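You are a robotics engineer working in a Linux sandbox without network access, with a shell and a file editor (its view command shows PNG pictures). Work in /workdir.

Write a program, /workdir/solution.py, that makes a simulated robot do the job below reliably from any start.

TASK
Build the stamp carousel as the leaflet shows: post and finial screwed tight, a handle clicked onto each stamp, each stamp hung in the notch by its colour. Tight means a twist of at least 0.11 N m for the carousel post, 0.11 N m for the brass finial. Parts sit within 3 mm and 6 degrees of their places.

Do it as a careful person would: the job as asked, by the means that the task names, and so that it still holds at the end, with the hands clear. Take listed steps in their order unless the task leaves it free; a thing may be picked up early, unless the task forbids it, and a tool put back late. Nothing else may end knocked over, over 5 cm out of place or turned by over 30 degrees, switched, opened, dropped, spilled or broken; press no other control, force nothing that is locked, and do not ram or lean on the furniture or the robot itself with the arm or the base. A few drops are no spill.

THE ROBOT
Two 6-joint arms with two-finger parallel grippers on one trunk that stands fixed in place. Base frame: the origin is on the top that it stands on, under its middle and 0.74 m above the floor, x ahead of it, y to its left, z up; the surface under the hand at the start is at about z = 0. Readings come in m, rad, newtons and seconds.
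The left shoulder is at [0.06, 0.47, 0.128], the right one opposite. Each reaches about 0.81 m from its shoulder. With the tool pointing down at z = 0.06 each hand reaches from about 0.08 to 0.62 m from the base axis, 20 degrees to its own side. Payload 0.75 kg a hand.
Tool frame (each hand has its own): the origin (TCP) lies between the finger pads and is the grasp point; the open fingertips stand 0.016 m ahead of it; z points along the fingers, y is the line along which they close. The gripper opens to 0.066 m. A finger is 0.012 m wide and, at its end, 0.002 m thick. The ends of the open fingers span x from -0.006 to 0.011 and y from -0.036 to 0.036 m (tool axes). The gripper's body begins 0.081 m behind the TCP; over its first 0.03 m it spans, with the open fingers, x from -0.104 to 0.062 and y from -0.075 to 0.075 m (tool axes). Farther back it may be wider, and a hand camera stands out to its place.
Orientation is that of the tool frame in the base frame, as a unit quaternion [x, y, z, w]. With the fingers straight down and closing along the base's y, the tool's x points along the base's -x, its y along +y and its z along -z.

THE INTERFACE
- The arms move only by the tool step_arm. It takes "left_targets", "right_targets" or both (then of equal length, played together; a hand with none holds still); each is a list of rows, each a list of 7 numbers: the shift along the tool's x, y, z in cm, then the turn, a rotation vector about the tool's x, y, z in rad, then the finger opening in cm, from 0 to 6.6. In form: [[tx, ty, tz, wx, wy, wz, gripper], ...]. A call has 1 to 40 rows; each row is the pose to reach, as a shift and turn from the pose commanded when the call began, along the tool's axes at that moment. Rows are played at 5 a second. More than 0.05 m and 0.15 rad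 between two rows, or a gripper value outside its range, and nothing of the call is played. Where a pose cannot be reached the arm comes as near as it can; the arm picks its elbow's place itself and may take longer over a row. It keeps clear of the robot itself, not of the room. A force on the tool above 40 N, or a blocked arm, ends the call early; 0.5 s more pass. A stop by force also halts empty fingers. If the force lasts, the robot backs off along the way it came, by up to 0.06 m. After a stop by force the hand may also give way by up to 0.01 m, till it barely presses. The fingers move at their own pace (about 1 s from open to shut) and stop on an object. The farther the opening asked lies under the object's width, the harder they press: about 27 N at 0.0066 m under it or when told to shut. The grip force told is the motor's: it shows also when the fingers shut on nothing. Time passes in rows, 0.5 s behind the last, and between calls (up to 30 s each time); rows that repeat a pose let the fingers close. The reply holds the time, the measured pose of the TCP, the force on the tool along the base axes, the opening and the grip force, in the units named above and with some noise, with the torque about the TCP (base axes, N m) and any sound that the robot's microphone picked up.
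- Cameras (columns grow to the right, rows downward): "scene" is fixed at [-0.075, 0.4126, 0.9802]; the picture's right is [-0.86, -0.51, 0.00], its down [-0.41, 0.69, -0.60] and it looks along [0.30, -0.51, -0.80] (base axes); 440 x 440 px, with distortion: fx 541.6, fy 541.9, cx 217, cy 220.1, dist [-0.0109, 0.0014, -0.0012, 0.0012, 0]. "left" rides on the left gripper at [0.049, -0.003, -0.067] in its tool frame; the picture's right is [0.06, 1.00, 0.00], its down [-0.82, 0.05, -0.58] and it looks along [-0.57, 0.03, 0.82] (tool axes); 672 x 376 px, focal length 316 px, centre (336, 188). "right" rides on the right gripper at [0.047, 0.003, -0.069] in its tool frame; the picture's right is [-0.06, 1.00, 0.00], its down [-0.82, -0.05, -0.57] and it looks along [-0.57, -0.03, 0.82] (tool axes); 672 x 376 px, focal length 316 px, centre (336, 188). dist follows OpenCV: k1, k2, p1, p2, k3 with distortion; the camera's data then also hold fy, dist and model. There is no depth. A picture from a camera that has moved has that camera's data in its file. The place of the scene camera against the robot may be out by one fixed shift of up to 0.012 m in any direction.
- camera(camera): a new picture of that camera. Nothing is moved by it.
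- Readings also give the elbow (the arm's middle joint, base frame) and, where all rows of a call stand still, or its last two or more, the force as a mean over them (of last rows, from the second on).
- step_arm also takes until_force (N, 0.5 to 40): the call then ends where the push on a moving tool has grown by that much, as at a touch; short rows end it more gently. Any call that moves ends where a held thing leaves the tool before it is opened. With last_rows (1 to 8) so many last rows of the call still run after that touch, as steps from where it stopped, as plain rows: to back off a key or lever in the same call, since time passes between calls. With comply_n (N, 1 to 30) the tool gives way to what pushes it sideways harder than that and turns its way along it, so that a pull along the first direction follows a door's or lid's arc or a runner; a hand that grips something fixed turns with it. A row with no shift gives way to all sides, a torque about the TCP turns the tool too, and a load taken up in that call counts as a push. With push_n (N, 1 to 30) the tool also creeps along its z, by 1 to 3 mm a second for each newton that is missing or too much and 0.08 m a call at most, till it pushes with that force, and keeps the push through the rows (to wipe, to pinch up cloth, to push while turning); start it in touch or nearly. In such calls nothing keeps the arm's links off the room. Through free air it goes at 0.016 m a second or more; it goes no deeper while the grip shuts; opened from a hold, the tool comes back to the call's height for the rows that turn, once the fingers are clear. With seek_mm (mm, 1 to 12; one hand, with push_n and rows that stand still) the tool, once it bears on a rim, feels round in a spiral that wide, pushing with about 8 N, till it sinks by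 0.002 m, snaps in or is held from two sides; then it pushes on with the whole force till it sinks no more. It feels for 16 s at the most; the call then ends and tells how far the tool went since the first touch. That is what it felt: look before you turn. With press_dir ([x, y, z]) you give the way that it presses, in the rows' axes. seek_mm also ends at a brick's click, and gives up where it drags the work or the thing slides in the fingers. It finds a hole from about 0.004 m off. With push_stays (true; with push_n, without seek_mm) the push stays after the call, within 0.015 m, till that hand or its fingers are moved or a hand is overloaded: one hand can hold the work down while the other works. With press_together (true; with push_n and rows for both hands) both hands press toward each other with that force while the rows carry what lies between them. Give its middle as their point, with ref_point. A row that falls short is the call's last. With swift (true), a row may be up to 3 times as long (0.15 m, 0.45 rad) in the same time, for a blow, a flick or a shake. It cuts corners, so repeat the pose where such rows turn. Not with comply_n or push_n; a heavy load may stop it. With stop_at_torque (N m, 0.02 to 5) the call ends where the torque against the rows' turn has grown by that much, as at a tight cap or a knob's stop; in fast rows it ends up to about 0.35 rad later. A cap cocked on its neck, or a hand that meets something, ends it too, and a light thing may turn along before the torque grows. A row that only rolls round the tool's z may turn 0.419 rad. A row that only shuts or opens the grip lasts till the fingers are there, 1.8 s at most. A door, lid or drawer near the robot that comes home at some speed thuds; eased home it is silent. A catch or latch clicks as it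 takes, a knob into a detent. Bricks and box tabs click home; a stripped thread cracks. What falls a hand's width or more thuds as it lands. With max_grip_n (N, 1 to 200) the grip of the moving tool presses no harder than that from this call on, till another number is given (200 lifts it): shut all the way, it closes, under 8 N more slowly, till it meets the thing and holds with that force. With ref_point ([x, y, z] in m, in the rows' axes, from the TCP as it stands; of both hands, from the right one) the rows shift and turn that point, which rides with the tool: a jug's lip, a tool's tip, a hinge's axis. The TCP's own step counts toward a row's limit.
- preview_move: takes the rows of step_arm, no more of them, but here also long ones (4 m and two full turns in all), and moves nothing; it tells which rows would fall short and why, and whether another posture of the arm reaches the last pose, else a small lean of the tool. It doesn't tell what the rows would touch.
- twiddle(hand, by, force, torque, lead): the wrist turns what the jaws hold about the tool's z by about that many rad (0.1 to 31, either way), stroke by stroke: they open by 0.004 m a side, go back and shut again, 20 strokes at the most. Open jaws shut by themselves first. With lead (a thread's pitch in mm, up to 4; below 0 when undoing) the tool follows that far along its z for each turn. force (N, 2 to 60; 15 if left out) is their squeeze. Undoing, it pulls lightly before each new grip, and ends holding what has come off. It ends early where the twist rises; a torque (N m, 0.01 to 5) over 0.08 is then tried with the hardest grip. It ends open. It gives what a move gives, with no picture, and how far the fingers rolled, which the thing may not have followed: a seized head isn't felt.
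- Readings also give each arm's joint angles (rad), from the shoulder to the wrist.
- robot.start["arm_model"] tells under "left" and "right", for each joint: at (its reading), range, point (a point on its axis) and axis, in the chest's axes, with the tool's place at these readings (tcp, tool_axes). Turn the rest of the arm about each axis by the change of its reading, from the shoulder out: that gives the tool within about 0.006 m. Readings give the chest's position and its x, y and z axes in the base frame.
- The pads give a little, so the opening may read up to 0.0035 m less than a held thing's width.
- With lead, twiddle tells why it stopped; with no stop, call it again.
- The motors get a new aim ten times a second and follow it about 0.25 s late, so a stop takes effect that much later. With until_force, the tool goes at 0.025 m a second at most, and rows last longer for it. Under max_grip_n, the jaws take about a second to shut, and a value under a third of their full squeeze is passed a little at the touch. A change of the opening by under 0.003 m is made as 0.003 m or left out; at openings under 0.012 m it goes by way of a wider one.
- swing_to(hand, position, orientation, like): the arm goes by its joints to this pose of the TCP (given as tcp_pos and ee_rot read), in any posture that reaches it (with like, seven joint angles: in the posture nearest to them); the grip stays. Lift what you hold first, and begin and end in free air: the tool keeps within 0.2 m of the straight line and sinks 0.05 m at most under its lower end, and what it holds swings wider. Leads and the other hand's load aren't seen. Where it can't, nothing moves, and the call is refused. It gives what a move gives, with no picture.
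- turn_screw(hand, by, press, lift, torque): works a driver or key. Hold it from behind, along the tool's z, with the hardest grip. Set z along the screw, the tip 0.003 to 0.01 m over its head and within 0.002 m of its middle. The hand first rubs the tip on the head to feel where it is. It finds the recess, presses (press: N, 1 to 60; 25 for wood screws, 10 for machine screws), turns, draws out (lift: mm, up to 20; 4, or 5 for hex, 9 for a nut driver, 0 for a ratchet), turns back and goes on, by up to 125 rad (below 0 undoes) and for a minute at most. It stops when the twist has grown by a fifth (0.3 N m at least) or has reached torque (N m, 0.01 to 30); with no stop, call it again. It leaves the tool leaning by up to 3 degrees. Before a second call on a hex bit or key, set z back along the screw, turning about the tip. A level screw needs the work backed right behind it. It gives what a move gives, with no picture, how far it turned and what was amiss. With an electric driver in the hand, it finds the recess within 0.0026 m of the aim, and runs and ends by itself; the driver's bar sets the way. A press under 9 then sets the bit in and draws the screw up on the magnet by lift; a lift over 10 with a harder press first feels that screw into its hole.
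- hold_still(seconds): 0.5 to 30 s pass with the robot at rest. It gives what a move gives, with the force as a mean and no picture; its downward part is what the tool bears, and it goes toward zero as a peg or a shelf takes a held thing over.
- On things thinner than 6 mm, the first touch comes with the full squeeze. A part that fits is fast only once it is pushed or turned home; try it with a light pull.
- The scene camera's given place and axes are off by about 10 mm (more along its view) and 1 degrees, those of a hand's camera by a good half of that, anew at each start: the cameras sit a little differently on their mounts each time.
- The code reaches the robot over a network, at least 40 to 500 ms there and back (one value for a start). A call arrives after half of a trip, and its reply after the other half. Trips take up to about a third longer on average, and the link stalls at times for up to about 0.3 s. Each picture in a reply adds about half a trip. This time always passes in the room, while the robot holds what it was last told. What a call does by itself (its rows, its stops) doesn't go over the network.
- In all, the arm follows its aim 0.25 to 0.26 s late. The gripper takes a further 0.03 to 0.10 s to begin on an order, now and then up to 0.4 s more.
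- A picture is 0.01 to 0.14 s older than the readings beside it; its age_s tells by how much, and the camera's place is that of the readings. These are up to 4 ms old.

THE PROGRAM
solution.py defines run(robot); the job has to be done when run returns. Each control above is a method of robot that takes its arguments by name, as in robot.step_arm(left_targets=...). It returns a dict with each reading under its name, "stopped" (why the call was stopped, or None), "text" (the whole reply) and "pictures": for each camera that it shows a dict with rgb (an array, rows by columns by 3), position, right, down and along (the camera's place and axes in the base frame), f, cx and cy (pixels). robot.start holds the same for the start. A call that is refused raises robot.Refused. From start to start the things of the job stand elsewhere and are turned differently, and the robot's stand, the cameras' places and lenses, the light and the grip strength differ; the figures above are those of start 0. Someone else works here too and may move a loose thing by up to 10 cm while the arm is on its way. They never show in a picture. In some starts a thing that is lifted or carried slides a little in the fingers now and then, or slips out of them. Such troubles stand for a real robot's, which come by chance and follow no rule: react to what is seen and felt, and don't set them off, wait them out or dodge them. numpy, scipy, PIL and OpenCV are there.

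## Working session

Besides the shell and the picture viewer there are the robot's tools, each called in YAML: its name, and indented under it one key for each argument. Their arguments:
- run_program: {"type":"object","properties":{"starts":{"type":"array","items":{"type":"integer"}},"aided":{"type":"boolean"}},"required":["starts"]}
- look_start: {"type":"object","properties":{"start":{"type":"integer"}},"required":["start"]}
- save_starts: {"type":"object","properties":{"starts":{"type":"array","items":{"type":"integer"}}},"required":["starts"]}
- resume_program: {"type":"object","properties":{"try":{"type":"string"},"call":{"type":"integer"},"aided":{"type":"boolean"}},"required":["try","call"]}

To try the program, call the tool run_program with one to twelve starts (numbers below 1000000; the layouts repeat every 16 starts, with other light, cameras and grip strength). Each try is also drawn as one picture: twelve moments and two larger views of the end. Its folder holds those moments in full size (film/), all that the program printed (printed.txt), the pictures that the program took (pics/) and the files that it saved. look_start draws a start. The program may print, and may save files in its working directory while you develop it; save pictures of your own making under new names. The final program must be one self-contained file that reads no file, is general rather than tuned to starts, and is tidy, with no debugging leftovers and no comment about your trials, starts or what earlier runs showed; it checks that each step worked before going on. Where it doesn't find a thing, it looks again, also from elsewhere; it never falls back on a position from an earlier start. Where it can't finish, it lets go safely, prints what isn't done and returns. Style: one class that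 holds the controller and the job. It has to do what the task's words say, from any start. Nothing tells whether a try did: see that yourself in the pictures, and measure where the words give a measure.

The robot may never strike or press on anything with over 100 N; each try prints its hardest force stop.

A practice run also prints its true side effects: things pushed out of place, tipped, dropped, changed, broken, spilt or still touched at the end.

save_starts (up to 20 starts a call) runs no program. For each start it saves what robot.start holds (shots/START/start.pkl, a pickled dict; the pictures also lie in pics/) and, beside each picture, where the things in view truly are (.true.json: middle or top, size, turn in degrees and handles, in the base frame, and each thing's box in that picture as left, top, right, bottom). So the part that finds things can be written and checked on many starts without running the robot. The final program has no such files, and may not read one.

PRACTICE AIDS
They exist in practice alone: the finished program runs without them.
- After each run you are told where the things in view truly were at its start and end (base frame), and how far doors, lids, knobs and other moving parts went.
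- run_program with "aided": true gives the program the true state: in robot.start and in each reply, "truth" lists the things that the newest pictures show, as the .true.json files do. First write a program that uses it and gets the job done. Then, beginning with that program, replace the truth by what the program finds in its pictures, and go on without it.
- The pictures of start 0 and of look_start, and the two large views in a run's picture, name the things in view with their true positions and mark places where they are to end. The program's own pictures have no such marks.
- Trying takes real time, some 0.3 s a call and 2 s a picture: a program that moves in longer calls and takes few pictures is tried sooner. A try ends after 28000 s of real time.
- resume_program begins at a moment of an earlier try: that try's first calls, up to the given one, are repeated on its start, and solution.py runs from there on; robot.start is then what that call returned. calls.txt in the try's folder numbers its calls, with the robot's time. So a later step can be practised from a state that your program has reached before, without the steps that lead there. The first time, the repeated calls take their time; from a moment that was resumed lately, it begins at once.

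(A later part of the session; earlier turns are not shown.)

```bash
cd /workdir && cat src/f_class.py src/g_see.py src/k_look.py
```

```text
class Trouble(Exception):
    """A step did not go as planned and has to be tried again."""


class Carousel:
    """The controller and the job."""

    def __init__(self, robot):
        self.robot = robot
        self.left, self.right = self.arms = [self.new_arm(hand, index) for index, hand in enumerate(('left', 'right'))]
        self.read(robot.start)
        for arm in self.arms:
            arm.aim = arm.q + slack(arm, arm.q)[0]
        self.parts = [Record(kind=kind, o=NOWHERE, a=UP, known=False, spot=None, seat=None, block=None, done=False)
                      for kind in ('foot', 'post', 'wheel', 'finial') + COLOURS + ('handle',) * 6]
        self.foot, self.post, self.wheel, self.finial = self.parts[:4]
        self.blocks, self.handles = self.parts[4:10], self.parts[10:]
        self.anchor, self.wheel_yaw = self.foot, 0.    # the part by which the carousel is followed; the heading of the red notch
        self.foot.seat, self.foot.done, self.site = np.zeros(3), True, None    # site: where the foot is to be moved to
        self.views, self.spots, self.doubts, self.leaflets, self.boards = [], [], [], [], []
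        self.clutter, self.unknown = np.ones(CELLS.shape[:2], np.float32), np.zeros(CELLS.shape[:2], np.float32)
        self.least_gap, self.whim, self.reviews, self.shaken, self.patience = .0015, 0 * UP, 0, False, 24

    @property
    def things(self):
        """The parts whose places are known."""
        return [thing for thing in self.parts if thing.known]

    def new_arm(self, hand, index):
        start = self.robot.start
        model, picture = start['arm_model'][hand], start['pictures'][hand]
        (p, R), (eye, axes) = tool_pose(start, hand), camera_pose(picture)
        limits = np.array(model['range'])[JOINTS] * [[1], [1], [1], [.7], [1], [1]] + [.04, -.04]
        limits[0], limits[2, 1] = (-INWARD, 2) if hand == 'left' else (-2, INWARD), FOLDED
        return Record(name=hand, index=index, shoulder=np.add(model['point'][1], start['chest position']), limits=limits,
                      signs=np.array([-1, 1, 1, -1, 1, -1] if hand == 'left' else [1] * 6),
                      camera=(R.T @ (eye - p), R.T @ axes), cal=np.zeros(15), cal_prior=(np.zeros(15), np.diag(CAL_SPREAD ** -2)),
                      side=np.zeros(6), opening=OPEN, held=None, parked=False, stops=[], balance=white_balance(0))

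    def read(self, reply):
        self.reply = reply
        for arm in self.arms:
            arm.q = np.array(reply[arm.name + '_joint angles'])[JOINTS] * arm.signs
            chain = forward(arm, arm.q)
            jacobian = cross(chain.axes, chain.p - chain.points).T
            miss = tool_pose(reply, arm.name)[0] - chain.p
            arm.q = arm.q + np.clip(jacobian.T @ np.linalg.solve(jacobian @ jacobian.T + .01 * np.eye(3), miss), -5e-4, 5e-4)
            arm.width = reply[arm.name + '_grip_width']

    # ---- seeing

    def snap(self, arm):
        picture = self.robot.camera(camera=arm.name)['pictures'][arm.name]
        view = Record(arm=arm, q=arm.q, load=weight(forward(arm, arm.q)), width=arm.width, sightings={},
                      image=cv2.LUT(np.ascontiguousarray(picture['rgb']), arm.balance),
                      f=picture['f'], centre=np.array([picture['cx'], picture['cy']]) - .5)
        place_camera(view)
        mask_fingers(view)
        return view

    def fit_fingers(self, arm, views):
        """Tells how the camera sits on its mount from where the open fingers show in its pictures."""
        backdrop = np.sort([view.image for view in views], axis=0)[-2]
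        gradient = [cv2.Sobel(np.sqrt(cv2.GaussianBlur(backdrop[..., 1].astype(np.float32), (0, 0), 3)), -1, *d) for d in ((1, 0), (0, 1))]
        view = Record(image=backdrop, f=views[0].f, centre=views[0].centre)
        view.eye, view.R = mount(arm)
        points, normals = [], []
        for side in (1, -1):
            for first, last, count in FINGER_EDGES:
                points.append((np.linspace(first, last, count) + [0, views[0].width / 2, 0]) * [1, side, 1])
                along = unit(np.diff(project(view, points[-1][[0, -1]]), axis=0)[0])
                normals += [side * np.array([-along[1], along[0]])] * count
        points, normals = np.concatenate(points), np.array(normals)
        shifts = np.stack(np.meshgrid(*[np.arange(-.02, .0201, .0016)] * 3), -1).reshape(-1, 3)
        pixels = project(view, points - shifts[:, None])
        merit = sum(sample(g, pixels, cv2.BORDER_CONSTANT) * n for g, n in zip(gradient, normals.T)).mean(1)
        arm.cal[6:9] = shifts[merit.argmax()]
        prior = np.diag(CAL_SPREAD[6:12] ** -2)
        for reach in (8, 5, 3, 2, 2):
            view.eye, view.R = mount(arm)
            pixels = project(view, points)
            offsets, contrast, _ = edges(view, pixels, normals, 'black', reach)
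            trust = ramp(contrast, (.5, 1.5, 99, 99)) * (abs(pixels - view.centre) < view.centre - 4).all(1)
            matrix, pull = normal_equations(-edge_slopes(view, points, normals, view.eye), offsets, trust, .5 * reach)
            arm.cal[6:12] += np.linalg.solve(matrix + prior, pull - prior @ arm.cal[6:12])
        mean, information = arm.cal_prior
        mean[6:12] = arm.cal[6:12]
        information[6:12, 6:12] = np.linalg.inv(np.linalg.inv(matrix + prior) + np.diag([.0003] * 3 + [.002] * 3) ** 2)
        for view in views:
            place_camera(view)
            mask_fingers(view)

    def others(self, *things):
        return solids_of([thing for thing in self.things if not among(thing, things)])

    def put(self, thing, origin, axis=UP):
        """Notes that a thing has come to rest at a new place."""
        thing.o, thing.a, thing.known = np.array(origin), np.array(axis), True
        spread, model = np.array([.03, .03, .004, .15, .15, .15]), PARTS[thing.kind]
        core = core_of(thing)
        supports = (0, BOARD_TOP, BLOCK_TOP) if upright(thing) and thing.kind == 'handle' else (0, BOARD_TOP)
        support = min(supports if thing.seat is None else thing.seat[2:], key=lambda z: abs(core[2] - z - model.core[int(upright(thing))]))
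        height = support + model.core[int(upright(thing))]
        if upright(thing) and abs(core[2] - height) < .005:
            thing.o, thing.a = core * FLAT + UP * support, UP
            spread[2:] = .0002 + support / 50, .002, .002, .002
        elif thing.kind == 'handle' and abs(core[2] - height) < .0035:
            thing.o, spread[2] = thing.o + UP * (height - core[2]), .0005
        thing.spot = Record(index=len(self.spots), core=core_of(thing), a=thing.a, first=(core_of(thing), thing.a), spread=spread)
        self.spots.append(thing.spot)
        self.follow()
        return thing

    def seat(self, thing, offset):
        """Notes that a part sits on the carousel, this far from the foot's middle."""
        thing.seat = offset
        if thing is self.wheel:
            self.anchor = thing
            self.put(thing, self.foot.o * FLAT + offset)
        self.follow()

    def forget(self, thing):
        """Notes that a thing has to be looked for. Till then the arms keep clear of where it was."""
        thing.known, thing.spot = False, None
        if thing is not self.anchor:
            thing.seat = None
        self.follow()

    def follow(self):
        """Keeps the fitted parts with what they are fitted to."""
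        for thing in self.parts:
            if thing.seat is not None and thing is not self.anchor:
                thing.o, thing.a = self.anchor.o * FLAT + rot_z(self.wheel_yaw) @ thing.seat, UP
                thing.known, thing.spot = self.anchor.known, None
            if thing.block:
                thing.block.o, thing.block.a = thing.o - thing.a * BLOCK_TOP, thing.a
                thing.block.known, thing.block.spot = thing.known, None

    def missing(self):
        """The parts that have to be looked for."""
        fitted = [handle.block for handle in self.handles]
        return [thing for thing in self.parts if not thing.known and (thing.seat is None or thing is self.anchor) and not among(thing, fitted)]

    def note(self, view, thing, found):
        """Keeps a fit, in the camera's axes, as a measurement for the calibration."""
        covariance = np.linalg.inv(found.information + np.diag([400.] * 3 + [4.] * 3))
        offset, ray = covariance @ found.pull, core_of(found) - view.eye
        covariance[:3, :3] += np.eye(3) * (.0016 * norm(ray)) ** 2 + np.outer(ray, ray) * (.7 / found.size) ** 2
        covariance[3:, 3:] += np.eye(3) * .03 ** 2
        to_camera = np.kron(np.eye(2), view.R.T)
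        whiten = np.linalg.cholesky(np.linalg.inv(to_camera @ covariance @ to_camera.T)).T
        view.sightings[thing.spot.index] = (ray @ view.R, found.a @ view.R, to_camera @ offset, whiten)

    def adjust(self, scales=(3,)):
        """Fits the calibration of both arms and the places of all things to every measurement so far."""
        size = 30 + 6 * len(self.spots)
        for scale in scales:
            matrix, pull = np.zeros((size, size)), np.zeros(size)
            for arm in self.arms:
                block = slice(15 * arm.index, 15 * arm.index + 15)
                matrix[block, block], pull[block] = arm.cal_prior[1], arm.cal_prior[1] @ (arm.cal_prior[0] - arm.cal)
            for spot in self.spots:
                block = slice(30 + 6 * spot.index, 36 + 6 * spot.index)
                matrix[block, block] = np.diag(spot.spread ** -2)
                pull[block] = np.r_[spot.first[0] - spot.core, cross(spot.a, spot.first[1])] / spot.spread ** 2
            for view in self.views:
                chain, to_camera = view.chain, np.kron(np.eye(2), view.R.T)
                for index, (core, axis, offset, whiten) in view.sightings.items():
                    spot = self.spots[index]
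                    error = whiten @ (np.r_[(spot.core - view.eye) @ view.R - core, cross(axis, spot.a @ view.R)] - offset)
                    joints = np.c_[cross(chain.axes, spot.core - chain.points), chain.axes]
                    loaded = joints * view.load[:, None]
                    motion = np.r_[joints, np.c_[chain.R.T, np.zeros((3, 3))], np.c_[cross(chain.R.T, spot.core - view.eye), chain.R.T],
                                   [loaded[1], loaded[2], loaded[3] + loaded[4]]]
                    slopes = whiten @ to_camera @ np.c_[-motion.T, np.eye(6)]
                    where = np.r_[15 * view.arm.index + np.arange(15), 30 + 6 * index + np.arange(6)]
                    trust = 1 / (1 + error @ error / scale ** 2)
                    matrix[np.ix_(where, where)] += trust * slopes.T @ slopes
                    pull[where] -= trust * slopes.T @ error
            step = np.linalg.solve(matrix, pull)
            for arm in self.arms:
                arm.cal = arm.cal + step[15 * arm.index:15 * arm.index + 15]
            for spot, change in zip(self.spots, step[30:].reshape(-1, 6)):
                spot.core, spot.a = spot.core + change[:3], rotation(change[3:]) @ spot.a
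            for view in self.views:
                place_camera(view)
        for thing in self.things:
            if thing.spot:
                thing.a = thing.spot.a
                thing.o = thing.spot.core - thing.a * PARTS[thing.kind].core[1]
        self.follow()

    def refit(self, view, thing, leeway=.003, reaches=(5, 3, 2)):
        """The thing as this one picture shows it, or None. How the wheel is turned is noted on the way."""
        spread = [leeway, leeway, leeway / 3] + [.01 + leeway * 2 if upright(thing) else .05] * 3
        solids = np.r_[self.others(thing, thing.block), solids_of(in_room(hold, view.chain) for hold in self.load(view.arm))]
        if thing.kind != 'wheel':
            pieces = [thing, block_of(thing, thing.block.kind)] if thing.block and thing.block.done else [thing]
            found = fit([view], pieces, spread, solids, reaches)
            # A wide search may take the edge of a shadow for the outline.
            narrow = found and found.score < .85 and reaches[0] > 5 and fit([view], pieces, spread, solids, (4, 3, 2))
            return narrow if narrow and narrow.score > found.score + .05 else found
        found = fit_wheel(view, thing, spread[:5] + [.3], solids, reaches[0], self.wheel_yaw)
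        if plain(found) and found.yaw is not None:
            self.wheel_yaw = found.yaw
            self.follow()
        return found

    def measure_all(self, views, leeway, reaches):
        for view in views:
            view.sightings = {}
            for thing in self.things:
                found = thing.spot and self.refit(view, thing, leeway, reaches)
                if plain(found):
                    self.note(view, thing, found)
        self.adjust((12, 6, 3, 3))

    def search(self, kind, views, rests, leeway=.002, tries=10):
        """Parts of this kind that the pictures show and that are not known yet, the surest first."""
        tried, found, solids = [], [], self.others()
        for guess in guesses(views, kind, rests, 5 * tries):
            core = core_of(guess)
            if any(norm(core - c) < .6 * PARTS[kind].core[0] and guess.a @ a > .85 for c, a in tried):
                continue
            if any(overlap(guess, thing) for thing in self.things + [f for f in found if f.score > .75]) \
                    or any(box_distance(core[None], leaflet)[0] < 0 for leaflet in self.leaflets):
                continue
            near = sorted((view for view in views if in_view(view, project(view, core))), key=lambda view: norm(view.eye - core))[:6]
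            tried.append((core, guess.a))
            reach = round(max(7, PARTS[kind].core[0] * 350))
            spread = [.01, .01, leeway] + [leeway * 5 if upright(guess) else .2] * 3
            result = fit(near, [guess], spread, solids, (reach, reach // 2 + 2, 4, 2, 2))
            if result and .45 < result.score < .85 and not upright(guess):
                result = fit(near, [result], spread, solids, (reach, 4, 2, 2))
            if result and result.score > .5 and result.shown > .55 and abs(core_of(result)[2] - core[2]) < .003 + 2 * leeway \
                    and abs(result.a[2] - guess.a[2]) < .3:
                result.merit = result.score - .15 / result.shown - .1 * (not upright(result))
                if kind not in ('red', 'pink') or (deepest_shade(near, result) > .8) == (kind == 'red'):
                    found.append(result)
            if len(tried) >= tries:
                break
        kept = []
        for result in sorted(found, key=lambda f: -f.merit):
            if not any(overlap(result, other) or overlap(other, result) for other in kept + self.things):
                kept.append(result)
        return kept

    def calibrate(self, views):
        """The first calibration: parts that exist only once, found in each picture on its own, tie the pictures together."""
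        for arm in self.arms:
            self.fit_fingers(arm, [view for view in views if view.arm is arm])
        for thing in [self.foot, self.wheel, self.post] + self.blocks[:5]:
            seen = [(view, found) for view in views
                    for found in self.search(thing.kind, [view], PARTS[thing.kind].rests[:1], .006, 3) if found.score > .6]
            groups = [[(view, other) for view, other in seen if norm(other.o - found.o) < .05] for _, found in seen]
            group = max(groups, key=lambda group: sum(found.score - .55 for _, found in group), default=[])
            if len(group) > 1:
                self.put(thing, np.mean([found.o for _, found in group], axis=0) * FLAT)
                for view, found in group:
                    self.note(view, thing, found)
        self.views += views
        self.adjust((50, 20, 10, 5, 3))
        self.measure_all(views, .005, (8, 5, 3, 2))

    def find(self, kind, views):
        """Adds the parts of a kind that are missing, as far as the pictures show them."""
        rests = PARTS[kind].rests if kind != self.anchor.kind else [(self.anchor.seat[2] + PARTS[kind].core[1], 0)]
        for rests, least in ((rests, .5),) if kind == 'handle' else ((rests[:1], .7), (rests, .55)):
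            wanted = [thing for thing in self.missing() if thing.kind == kind]
            results = self.search(kind, views, rests, tries=6 + 10 * len(wanted)) if wanted else []
            for thing, found in zip(wanted, sorted((found for found in results if found.score > least), key=self.doubted)):
                self.put(thing, found.o, found.a)

    def doubted(self, thing):
        """Whether this is taken for a handle at a place where a close look has shown none."""
        return thing.kind == 'handle' and any(norm(core_of(thing) - place) < .01 for place in self.doubts)

    def take_stock(self, views):
        for kind in ('foot', 'wheel', 'post') + COLOURS + ('finial', 'handle'):
            self.find(kind, views)
        for handle in self.handles:
            for block in self.blocks:
                if handle.spot and block.spot and norm(core_of(block_of(handle, block.kind)) - core_of(block)) < .01:
                    handle.block = block
        self.follow()

    # ---- looking again

    def keep(self, view):
        """Adds a picture to the calibration and brings the places of the things in it up to date."""
        seen = []
        for thing in self.things:
            found = thing.spot and self.refit(view, thing, .005, (10, 6, 3, 2))
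            if plain(found):
                self.note(view, thing, found)
                seen.append(thing)
        self.views.append(Record(arm=view.arm, q=view.q, load=view.load, sightings=view.sightings, chain=view.chain, eye=view.eye, R=view.R))
        self.adjust((6, 3))
        place_camera(view)
        for thing in seen:
            found = self.refit(view, thing, .005, (10, 6, 3, 2))
            if plain(found, .6) and (norm(found.moved[:2]) > .0015 + .006 * norm(found.o - view.eye) or norm(cross(found.a, thing.a)) > .1):
                del view.sightings[thing.spot.index]
                self.note(view, self.put(thing, found.o, found.a), found)
        return view

    def spot(self, view, thing):
        """The thing as this picture shows it, also if it has shifted a little."""
        for leeway, reaches, least in ((.003, (8, 5, 3, 2), .5), (.01, (24, 14, 8, 4, 2, 2), .7)):
            found = self.refit(view, thing, leeway, reaches)
            if found and found.score > least:
                if thing.spot and norm(found.moved[:2]) > (.004 if thing is self.wheel else .008):
                    self.put(thing, found.o, found.a)
                return found
        self.doubts.append(core_of(thing))
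        raise Trouble(f'the {thing.kind} is not where it was')

    def need(self, *things):
        if not all(thing.known for thing in things):
            raise Trouble(f"the {' and the '.join(thing.kind for thing in things if not thing.known)} cannot be found")

    def tour(self, twist=0.):
        """Pictures of the whole table, by one arm after the other."""
        views = []
        for arm in self.arms:
            self.use(arm)
            arm.opening = OPEN
            for goal in (station(arm, pose, twist) for pose in SURVEY[arm.name]):
                if goal is not None:
                    self.travel(arm, goal)
                    views.append(self.snap(arm))
        return views

    def shows(self, views, thing, least=.6):
        """Whether one of these pictures shows a thing where it should be."""
        fits = (self.refit(view, thing, .005, (8, 5, 3, 2)) for view in sorted(views, key=lambda view: norm(view.eye - thing.o)))
        return any(plain(found, least) and norm(found.moved[:3]) < .008 for found in fits)

    def check_seat(self, views, thing, seat):
        """Notes whether a part sits on the carousel, as it also may after slipping from the hand."""
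        self.forget(thing)
        if self.shows(views, Record(kind=thing.kind, o=self.anchor.o * FLAT + rot_z(self.wheel_yaw) @ seat, a=UP, block=thing.block), .75):
            self.seat(thing, seat)
        else:
            thing.done = False

    def review(self):
        """Looks over the table again, each time from other angles: drops what is not where it was and finds what is missing."""
        views = [self.keep(view) for view in self.tour((0, .6, -.6)[self.reviews % 3])]
        self.reviews += 1
        for view in views:
            place_camera(view)
        for thing in self.things:
            if thing.spot and (self.doubted(thing) or not self.shows(views, thing)):
                self.forget(thing)
        self.find(self.anchor.kind, views)
        if self.anchor.known and self.shows(views, self.anchor):
            fitted = [(thing, UP * FITS[thing.kind][1:].mean()) for thing, base in zip(self.parts[1:4], self.parts)
                      if base.done and not thing.done and thing is not self.anchor]
            for thing, seat in fitted + [(handle, notch_of(handle.block.kind)) for handle in self.handles if handle.block]:
                if not thing.spot:
                    self.check_seat(views, thing, seat)
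        for handle in self.handles:
            if not handle.known and handle.seat is None:
                handle.block = None
        self.take_stock(views)
        for thing in self.missing():
            if thing is not self.anchor:
                thing.o = NOWHERE
        self.map_clutter(views)

    def measure_hold(self, view):
        """Finds how the part sits in the hand, also if it has slid or swung, and tells where that puts it in the room."""
        hold, chain = view.arm.held, view.chain
        frame, expected, block = np.kron(np.eye(2), chain.R), in_room(hold.first, chain), hold.thing.block

        def fitted(place, spread, reaches):
            if hold.kind == 'wheel':
                return fit_wheel(view, place, frame * np.square([.003, .001, .003, .03, .1, .3]) @ frame.T, solids_of([]), 14, 0)
            pieces = [place, block_of(place, block.kind)] if block else [place]
            return fit([view], pieces, frame * np.square(spread) @ frame.T, self.others(), reaches)

        def merit(result):
            return (result.sharp - .4).sum() * (1 - .15 * norm(result.a - expected.a))

        tries = (fitted(expected, [.002, .001, .001, .015, .04, .01], reaches) for reaches in ((4, 2, 2), (12, 7, 4, 2, 2)))
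        found = max(filter(None, tries), key=merit, default=None)
        if not found or found.sharp.mean() < .7 or abs(found.moved @ frame)[2] > .0015:
            grasp, aside = expected.o + expected.a * PARTS[hold.kind].grasp[0], cross(chain.R[:, 1], expected.a)
            starts = [shifted(expected, grasp, np.r_[UP * slide, chain.R[:, 1] * swing + aside * twist])
                      for slide, twist in SLIPS[:None if hold.kind == 'handle' else 5] for swing in (0, .3, -.3, .6, -.6, 1, -1, 1.4, -1.4)]
            tries = (fitted(start, [.004, .001, .005, .1, .2, .1], (20, 12, 7, 4, 2, 2)) for start in starts)
            slid = max((result for result in tries if result and result.sharp.mean() > .65), key=merit, default=None)
            if slid and (not found or merit(slid) > 1.1 * merit(found)):
                found, hold.first = slid, Record(kind=hold.kind, o=(slid.o - chain.p) @ chain.R, a=slid.a @ chain.R)
        hold.seen = bool(found and found.sharp.mean() > .4)
        if hold.seen:
            hold.o, hold.a = (found.o - chain.p) @ chain.R, found.a @ chain.R
        return in_room(hold, chain)

    def check_hold(self, view):
        """The same, for work that cannot go on by a guess."""
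        held = self.measure_hold(view)
        if not view.arm.held.seen:
            raise Trouble(f'the {held.kind} cannot be made out in the hand')
        return held
```

```bash
cd /workdir && cat src/l_hand.py src/j_move.py
```

```text
    # ---- handling

    def pick(self, grip, height=.025):
        """Looks at a part from close by, takes it as planned and lifts it a little."""
        arm, hold, thing, model = grip.arm, grip.hold, grip.place, PARTS[grip.hold.kind]
        self.use(arm)
        arm.opening, p, R = grip.opening, grip.p, grip.R
        lift = way_out(arm, p, R) * max(.03, top_of(thing) - (p + R[:, 2] * .016)[2] + .014)
        back = next((back for back in (.02, .01) if solve(arm, p + lift - R[:, 2] * back, R) is not None), 0)
        self.go(arm, p + lift - R[:, 2] * back, R)
        for _ in range(3):
            found = self.spot(self.keep(self.snap(arm)), thing)
            shift = core_of(found) - (grip.p + grip.R @ core_of(hold))
            if norm(shift) > .012 or found.a @ grip.R @ hold.a < .95:
                raise Trouble(f'the {thing.kind} has been moved')
            origin, axis = (core_of(found) * FLAT + UP * thing.o[2], UP) if thing.a[2] > .999 else (found.o, found.a)
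            (p, R), before = bring(hold, origin, axis, grip.R), p
            if solve(arm, p, R) is None or solve(arm, p + lift, R) is None:
                p, R = grip.p + shift, grip.R
            self.settle(arm, p + lift, R, .0015, 2)
            if norm(p - before) < .004:
                break
        if all(self.settle(arm, p, R, .0015, tries, .012) @ unit(lift) > .004 for tries in (3, 1)):
            raise Trouble(f'the fingers do not get down round the {thing.kind}')
        self.grip(arm, 0)
        if not model.width[0] < arm.width < model.width[1] + .01 * abs(hold.skew):
            raise Trouble(f'the fingers have missed the {thing.kind}')
        now = true_chain(arm, arm.q)
        point, axis = (origin + axis * model.grasp[0] - now.p) @ now.R * [1, 0, 1], axis @ now.R
        axis = unit(axis * [1, 0, 1]) if hold.skew else axis
        arm.held = Record(kind=thing.kind, thing=thing, o=point - axis * model.grasp[0], a=axis, skew=0, price=0, retreat=None)
        arm.held.first = Record(**vars(arm.held))
        loose, thing.o = thing.seat is None, NOWHERE
        self.forget(thing)
        self.rise(arm, height, .012)
        if thing.block and loose:
            self.check_stamp(arm, found)

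    def check_stamp(self, arm, before):
        """Makes sure that the block has come up with its handle."""
        view, handle = self.snap(arm), arm.held.thing
        held, block = in_room(arm.held, view.chain), handle.block
        lifted, left = (fit([view], [block_of(place, block.kind)], [.002] * 3 + [.03] * 3, solids_of([held]), (8, 5, 3, 2))
                        for place in (held, before))
        if left and left.score > max(.5, lifted.score if lifted else 0):
            handle.block, block.done = None, False
            self.put(block, left.o, left.a)
            raise Trouble(f'the handle has come off the {block.kind} block')
        self.measure_hold(view)

    def held_height(self, arm):
        return in_room(arm.held, true_chain(arm, arm.q)).o[2]

    def lower(self, arm, floor, step=.004):
        """Lowers the tool in short steps till it has sunk to this height or sinks no more; tells by how much it fell short."""
        now = start = true_chain(arm, arm.q)
        while now.p[2] > floor + .001:
            before = now.p[2]
            self.line(arm, start.p * FLAT + UP * max(before - step, floor - .001), start.R, touching=True)
            now = true_chain(arm, arm.q)
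            if before - now.p[2] < .0009:
                break
        return now.p[2] - floor

    def lower_held(self, arm, height):
        """The same for the bottom of the part in the hand."""
        return self.lower(arm, true_chain(arm, arm.q).p[2] + height - self.held_height(arm))

    def release(self, arm, opening, place=None):
        """Stops pressing, lets go and lifts the fingers off the part; tells where that was."""
        now = true_chain(arm, arm.q)
        place, arm.held = place or in_room(arm.held, now), None
        self.press(arm, 0)
        self.grip(arm, opening)
        self.rise(arm, max(.035, top_of(place) - (now.p + now.R[:, 2] * .016)[2] + .018), .015)
        return place

    def set_down(self, arm, standing):
        """Sets what the hand holds on a free place, standing or lying as asked; failing that in any other way."""
        ways = [True] if arm.held.kind in ('foot', 'wheel') else [standing, not standing]
        if not any(self.place_held(arm, way) for way in ways):
            self.let_go(arm)

    def place_held(self, arm, standing):
        hold, thing, scene = arm.held, arm.held.thing, self.scene()
        places = self.free_places(hold.kind, BLOCK_TOP if thing.block else 0, standing, scene)
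        for _ in range(3):
            grip = self.squeezed(self.best_place, arm, hold, places, scene)
            if not grip:
                break
            self.go(arm, grip.p + UP * .02, grip.R)
            self.measure_hold(self.snap(arm))
            p, R = bring(hold, grip.place.o, grip.place.a, grip.R)
            swing, q = norm(rotvec(R @ grip.R.T)), solve(arm, p, R)
            if q is None and swing < .1:
                p, R, q = grip.p, grip.R, solve(arm, grip.p, grip.R)
            if q is not None and swing < .4 and self.gaps(scene, true_chain(arm, q), hand_balls(40)).min() > -.003:
                self.settle(arm, p + UP * .003, R, .0015, 2, .012)
                if self.lower(arm, p[2] - .002) < .008:
                    place = self.release(arm, grip.opening)
                    self.put(thing, place.o * FLAT + UP * grip.place.o[2], grip.place.a)
                    self.keep(self.snap(arm))
                    return True
                self.rise(arm, .03)
                places = [place for place in places if norm(place.o - grip.place.o) > .05]
        return False

    def let_go(self, arm):
        """Lowers what the hand holds to the mat just as it hangs."""
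        cells = CELLS[::5, ::5].reshape(-1, 3)
        room = np.minimum(self.room_at(cells, self.scene()), PARTS[arm.held.kind].core[0] + .06)
        poses = (solve(arm, cell + UP * .11, facing(heading(cell - arm.shoulder)))
                 for cell in cells[np.argsort(norm(cells - [.28, -.08, 0]) - 10 * room)])
        self.travel(arm, next(q for q in poses if q is not None))
        self.lower(arm, .02)
        raise Trouble(f'the {self.release(arm, .05).kind} could not be set down as planned')

    def relocate(self, things):
        """Moves one of these like things to where the right arm can go on with it."""
        move = self.squeezed(self.best_move, things)
        if not move:
            raise Trouble(f'no {things[0].kind} can be taken where it is')
        self.pick(move[0])
        self.set_down(move[0].arm, move[1])

    def fetch(self, things):
        """Takes one of these like things from above with the right hand, after standing it within reach if need be."""
        for _ in range(4):
            grips = [self.top_grip(thing, 3) for thing in things if upright(thing)]
            if any(grips):
                return self.pick(min(filter(None, grips), key=lambda grip: grip.cost))
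            self.relocate(things)
        raise Trouble(f'no {things[0].kind} could be stood up within reach')

    # ---- fitting

    def grip_over(self, hold, base):
        """The pose in which the right hand has a part over the pin that it goes onto."""
        rim, rest, _ = FITS[hold.kind]
        over = Record(o=base.o * FLAT + UP * (rim + .016), a=UP)
        grip = self.best_grip(self.right, hold, over, self.scene(), via=UP * (rest - rim - .016), roll=-2 * (hold.kind in PITCH))
        if not grip:
            raise Trouble(f'the {hold.kind} cannot be brought over the {base.kind}')
        return grip.p, grip.R

    def align(self, locate, ledge):
        """Brings the part in the right hand just above this height, over the point that locate finds in a picture."""
        arm = self.right
        for clearance in (.008, .004, .003, .003, .003):
            view = self.snap(arm)
            held, target = self.check_hold(view), locate(view) * FLAT
            if norm(held.o * FLAT - target) < .0006 and held.o[2] < ledge + .006:
                break
            self.line(arm, *bring(arm.held, target + UP * (ledge + clearance), UP, view.chain.R))

    def insert(self, base):
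        """Puts the part in the right hand onto the pin that stands on this base."""
        arm, hold = self.right, self.right.held
        (rim, rest, _), over = FITS[hold.kind], self.grip_over(hold, base)
        self.go(arm, *over)
        hold.retreat = over
        for offset in SPIRAL * .0012:
            self.align(lambda view: core_of(self.spot(view, base)) + offset, rim)
            self.lower_held(arm, rest - .001)
            if self.measure_hold(self.snap(arm)).o[2] < rest + .003:
                return
            self.rise(arm, rim + .006 - self.held_height(arm), .01)
        raise Trouble(f'the {hold.kind} does not go onto the {base.kind}')

    def thread_wheel(self, tip, R):
        """Lowers the wheel onto the post, which it hides, and feels round where it is caught on the tip or the shoulder."""
        arm, (top, rest, _) = self.right, FITS['wheel']
        over, ledge, offsets = bring(arm.held, tip * FLAT + UP * (top + .016), UP, R), top, list(SPIRAL * .0035)
        self.go(arm, *over)
        arm.held.retreat = over
        while offsets:
            aim = tip + offsets.pop(0)
            self.align(lambda view: aim, ledge)
            self.lower_held(arm, rest - .011)
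            if rest + .005 < self.held_height(arm) < top - .005:
                self.wiggle(arm, .002)
                self.lower_held(arm, rest - .011)
            held = self.measure_hold(self.snap(arm))
            if held.o[2] < rest - .007:
                break
            if held.o[2] < rest + .003:
                return
            if held.o[2] < ledge - .006:
                ledge, tip, offsets = held.o[2], held.o, list(SPIRAL[1:] * .0018)
            self.rise(arm, ledge + .005 - self.held_height(arm), .01)
        raise Trouble('the wheel does not go onto the post')

    def regrip(self, thing, roll):
        """Takes a new grip on a part that sits on the carousel's axis, and presses it down so that the foot stays still."""
        arm, model = self.right, PARTS[thing.kind]
        self.press(arm, 0)
        self.grip(arm, model.width[1] + .01)
        self.roll(arm, roll - arm.q[5])
        view = self.keep(self.snap(arm))
        origin = self.spot(view, self.anchor).o * FLAT + UP * (FITS[thing.kind][2] + .001)
        p, R = bring(hold_of(thing.kind), origin, UP, view.chain.R)
        for _ in range(2):
            self.settle(arm, p, R, .0015)
            self.grip(arm, 0)
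            if model.width[0] < arm.width < model.width[1]:
                return self.bear_down(arm)
            self.grip(arm, model.width[1] + .01)
            p = p + UP * .002
        raise Trouble(f'the fingers have missed the {thing.kind}')

    def bear_down(self, arm):
        now = true_chain(arm, arm.q)
        self.line(arm, now.p - UP * .003, now.R, touching=True)

    def tighten(self, thing):
        """Turns a part on in small steps with a fresh grip; tells whether the twist rose well above what counts as tight."""
        self.regrip(thing, .5)
        firm = 0
        for step in range(14):
            self.roll(self.right, .1, step=.035)
            torque = self.reply['right_torque'][2]
            firm += torque > .16
            if firm > 4 or firm > 1 and torque > .24:
                return True
            if step > 6 and torque < .11:
                break
        return False

    def screw(self, thing):
        """Turns a part stroke by stroke till it is tight."""
        arm, (_, rest, home), lead = self.right, FITS[thing.kind], PITCH[thing.kind] / (2 * np.pi)
        turned = 0.
        for _ in range(24):
            if arm.q[5] > 2 or arm.opening:
                self.regrip(thing, -2.75)
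            before = arm.q[5]
            stop = self.roll(arm, 2.75 - before, (2.75 - before) * lead, stop_at_torque=.13)
            turned += arm.q[5] - before
            if (stop or self.reply['right_torque'][2] > .11) and self.tighten(thing):
                return
            if turned * lead > 2.5 * (rest - home):
                break
        raise Trouble(f'the {thing.kind} does not get tight')

    def click(self, handle):
        """Presses a handle that stands on its block home with the shut fingers."""
        arm, tips = self.right, Record(kind='handle', o=mm([3.5, 0, 16 + 56]), a=-UP, skew=0, price=0)
        grip = self.best_grip(arm, tips, handle, self.scene(handle, handle.block))
        if not grip:
            return self.relocate([handle])
        self.use(arm)
        arm.opening = grip.opening
        self.go(arm, grip.p + UP * .018, grip.R)
        found = self.spot(self.keep(self.snap(arm)), handle)
        p, R = bring(tips, (found.o + found.a * .05) * FLAT + UP * BLOCK_TOP, UP, grip.R)
        self.grip(arm, 0)
        self.settle(arm, p + UP * .004, R)
        self.lower(arm, p[2] - .001)
        for force in (10, 15, 20, 25, 29):
            self.press(arm, force - 4, force, force)
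            if 'snap' in str(self.reply.get('heard')):
                break
        self.press(arm, force / 2, 0)
        self.rise(arm, .02)
        handle.block.done = True

    def notch(self, handle, radius, wheel):
        """Where a stamp's handle hovers, this far out, on its way into the notch of its colour."""
        outward = unit(rot_z(self.wheel_yaw) @ notch_of(handle.block.kind) * FLAT)
        return Record(kind='handle', o=wheel.o * FLAT + outward * radius + UP * (NOTCH[2] + HOVER), a=UP, outward=outward)

    def notch_grip(self, handle, hold):
        entry = self.notch(handle, .1, self.wheel)
        return self.best_grip(self.right, hold, entry, self.scene(handle, handle.block), via=entry.outward * -.04, toward=entry.outward * -.8)

    def slide_in(self, handle):
        """Guides the neck of the stamp in the right hand to the end of its notch, and there down to just above the wheel."""
        arm, hold = self.right, self.right.held
        for leeway in np.arange(14) * .0001:
            view = self.snap(arm)
            held, wheel = self.check_hold(view), self.spot(view, self.wheel)
            entry, R = self.notch(handle, .1, wheel), view.chain.R
            neck = held.o + held.a * .03 - wheel.o
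            radius, aside = neck @ entry.outward, abs(cross(entry.outward, neck)[2])
            if aside > .025:
                raise Trouble('the wheel has been turned')
            hold.retreat = view.chain.p + entry.outward * max(.105 - radius, 0) + UP * np.clip(entry.o[2] - held.o[2], 0, HOVER), R
            if radius < .084 and held.a[2] < .96:
                raise Trouble('the stamp has caught on the wheel')
            spare = min(held.o[2] - NOTCH[2] - .001, view.chain.p[2] + (hand_balls(23)[:, :3] @ R[2]).min() - LIP)
            if radius < NOTCH[0] + .0002 + leeway and aside < .002 and abs(spare - .001) < .0012 + leeway:
                return
            ready = radius < .078 or radius < .088 and aside < .0012 and abs(held.o[2] - entry.o[2]) < .002
            goal = max(radius - .016, NOTCH[0] - .001) if ready else max(radius - .012, .085)
            height = held.o[2] - spare + .0005 if radius < .062 else entry.o[2]
            self.line(arm, *bring(hold, self.notch(handle, goal, wheel).o * FLAT + UP * height, UP, R), .007, goal < .07)
        raise Trouble('the stamp does not go into its notch')

    # ---- moving

    def send(self, arm, rows, **options):
        """Plays rows, and tells why they ended early if they did."""
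        rows = [[*map(float, row), min(6.6, 100 * float(arm.opening))] for row in rows]
        self.read(self.robot.step_arm(**{arm.name + '_targets': rows}, **options))
        arm.parked = False
        stop = self.reply['stopped'] or 'out of reach' in self.reply['text'] and 'out of reach'
        if stop:
            arm.aim = arm.q + slack(arm, arm.q)[0]
        if arm.held and arm.width < .5 * PARTS[arm.held.kind].width[0]:
            hold, arm.held = arm.held, None
            raise Trouble(f'the {hold.kind} has slipped out of the hand')
        return stop

    def command(self, arm, aims):
        """Plays these aims for the joints."""
        aims = subdivide(arm, [arm.aim] + aims, .047, .142)
        for first in range(0, len(aims), 40):
            start, batch = forward(arm, arm.aim), aims[first:first + 40]
            arm.aim, chains = batch[-1], [forward(arm, aim) for aim in batch]
            stop = self.send(arm, [np.r_[(chain.p - start.p) @ start.R * 100, rotvec(start.R.T @ chain.R)] for chain in chains])
            if stop:
                arm.stops.append(arm.q)
                raise Trouble(f'the {arm.name} arm was stopped: {stop}')

    def play(self, arm, path, touching=False):
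        """Takes the joints through these postures, aiming beyond each by what they are known to trail."""
        first, last, aims = arm.q, arm.q, [arm.aim]
        for q in path:
            moved = abs(q - last) > .001
            arm.side, last = np.where(moved, np.sign(q - last), arm.side), np.where(moved, q, last)
            sag, friction = slack(arm, q)
            aims.append(np.where(moved, q + sag + arm.side * friction, aims[-1]))
        self.command(arm, aims[1:] + aims[-1:])
        if not touching:
            sag, friction = slack(arm, arm.q)
            lag = arm.aim - arm.q - sag
            miss = lag - np.where(abs(arm.q - first) > .004, arm.side * friction, np.clip(lag, -friction, friction))
            arm.aim = arm.aim - miss + np.clip(.7 * miss, -.006, .006)

    def line(self, arm, p, R, step=.02, touching=False):
        """Takes the tool straight to a pose."""
        now = true_chain(arm, arm.q)
        turn = rotvec(now.R.T @ R)
        shares = np.linspace(0, 1, int(max(norm(p - now.p) / step, norm(turn) / .12)) + 2)[1:]
        path = [solve(arm, now.p + (p - now.p) * share, now.R @ rotation(turn * share)) for share in shares]
        if any(q is None for q in path) or abs(np.diff([arm.q] + path, axis=0)).max() > 1:
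            raise Trouble(f'the {arm.name} arm cannot reach along a line')
        self.play(arm, path, touching)

    def settle(self, arm, p, R, tolerance=.001, tries=3, step=.02):
        """Goes to a pose and corrects what the arm falls short by; tells what is left."""
        for _ in range(tries):
            self.line(arm, p, R, step)
            miss = true_chain(arm, arm.q).p - p
            if norm(miss) < tolerance:
                break
        return miss

    def rise(self, arm, height, step=.02):
        """Lifts the tool between the pads, by less where the arm does not reach."""
        now = true_chain(arm, arm.q)
        for share in (1, .7, .4):
            p = now.p + way_out(arm, now.p, now.R) * height * share
            if solve(arm, p, now.R) is not None:
                return self.line(arm, p, now.R, step)

    def wiggle(self, arm, radius):
        """Bears down lightly and moves the tool to and fro, so that what it holds finds its way."""
        now = true_chain(arm, arm.q)
        path = [solve(arm, now.p - UP * .003 + offset * radius, now.R) for offset in np.r_[SPIRAL[1:], SPIRAL[:1]].repeat(2, 0)]
        self.play(arm, [q for q in path if q is not None], touching=True)

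    def raised(self, arm, q, height, lean):
        """The posture with the tool lifted to this height; drawn toward the shoulder, or leaning away from it, as far as need be."""
        now = true_chain(arm, q)
        inward = unit((arm.shoulder - now.p) * FLAT)
        for pull in np.arange(0, .2, .01):
            lifted = solve(arm, now.p + UP * max(0, height - now.p[2]) + inward * pull * (not lean),
                           rotation(cross(UP, inward) * pull * 4 * lean) @ now.R)
            if lifted is not None and lifted[2] > min(q[2] - .01, .5) and abs(lifted - q).max() < 1.5:
                return lifted
        return q

    def route(self, arm, goal):
        """The corners of the lowest way to a posture that keeps the hand, and what it holds, clear of everything."""
        scene = self.scene()
        carried = [np.c_[hold.o + PARTS[hold.kind].rims @ turning(UP, hold.a).T, np.full(len(PARTS[hold.kind].rims), .004)]
                   for hold in self.load(arm)]
        balls = np.concatenate([hand_balls(round(1000 * (arm.width if arm.held else arm.opening)))] + carried)
        ends = [true_chain(arm, q) for q in (arm.q, goal)]
        spare = [self.gaps(scene, chain, balls) - .003 for chain in ends]

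        def margin(corners):
            least = np.inf
            for chain in (true_chain(arm, q) for q in subdivide(arm, corners, .02, .15)):
                needed = np.min([gaps + .3 * norm(chain.p - end.p) for gaps, end in zip(spare, ends)] + [0 * spare[0] + .022], axis=0)
                least = min(least, (self.gaps(scene, chain, balls) - needed).min())
            return least

        ways, chance = [np.array([arm.q, arm.q, goal, goal])], np.random.default_rng(0)
        margins = [margin(ways[0])]
        for lean in (False, True):
            for height in min(end.p[2] for end in ends) + mm([30, 60, 90, 120, 160, 200]):
                if max(margins) < 0:
                    ways.append(np.array([arm.q, self.raised(arm, arm.q, height, lean), self.raised(arm, goal, height, lean), goal]))
                    margins.append(margin(ways[-1]))
        for corner in (1, 2) * 60:
            if max(margins) < -.005:
                way = ways[np.argmax(margins)].copy()
                way[corner] = np.clip(way[corner] + chance.normal(0, .08, 6), *arm.limits.T)
                if way[corner, [2, 4]].min() > .35:
                    ways.append(way)
                    margins.append(margin(way))
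        return ways[np.argmax(margins)]

    def travel(self, arm, goal):
        corners = self.route(arm, goal)
        legs = [subdivide(arm, leg, .04, .135) for leg in zip(corners, corners[1:]) if abs(leg[1] - leg[0]).max() > 1e-3]
        if legs:
            self.play(arm, [q for leg in legs for q in leg + leg[-1:]][:-1])

    def go(self, arm, p, R):
        goal = solve(arm, p, R)
        if goal is None:
            raise Trouble(f'the {arm.name} arm cannot reach a pose')
        self.travel(arm, goal)

    def park(self, arm):
        if not arm.parked:
            self.travel(arm, station(arm, REST[arm.name]))
            arm.parked = True

    def use(self, arm):
        """Gets the other arm out of this one's way."""
        self.park(self.arms[1 - arm.index])

    def grip(self, arm, opening):
        arm.opening = opening
        self.send(arm, [np.zeros(6)])

    def roll(self, arm, angle, sink=0., step=.4, **options):
        """Turns the tool about its own z, and moves it along z."""
        arm.aim = arm.aim + [0, 0, 0, 0, 0, angle]
        shares = np.linspace(0, 1, int(abs(angle) / step) + 2)[1:]
        return self.send(arm, np.outer(shares, [0, 0, 100 * sink, 0, 0, angle]), **options)

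    def press(self, arm, *forces):
        """Presses straight down with the fingertips with these forces in turn, by aiming each joint beyond where it stands."""
        chain, (sag, friction) = forward(arm, arm.q), slack(arm, arm.q)
        levers = -cross(chain.axes, chain.p + chain.R[:, 2] * .016 - chain.points)[:, 2]
        self.command(arm, [arm.q + sag + GIVE * levers * force + friction * np.clip(levers * force / 2, -.6, .6) for force in forces])
```

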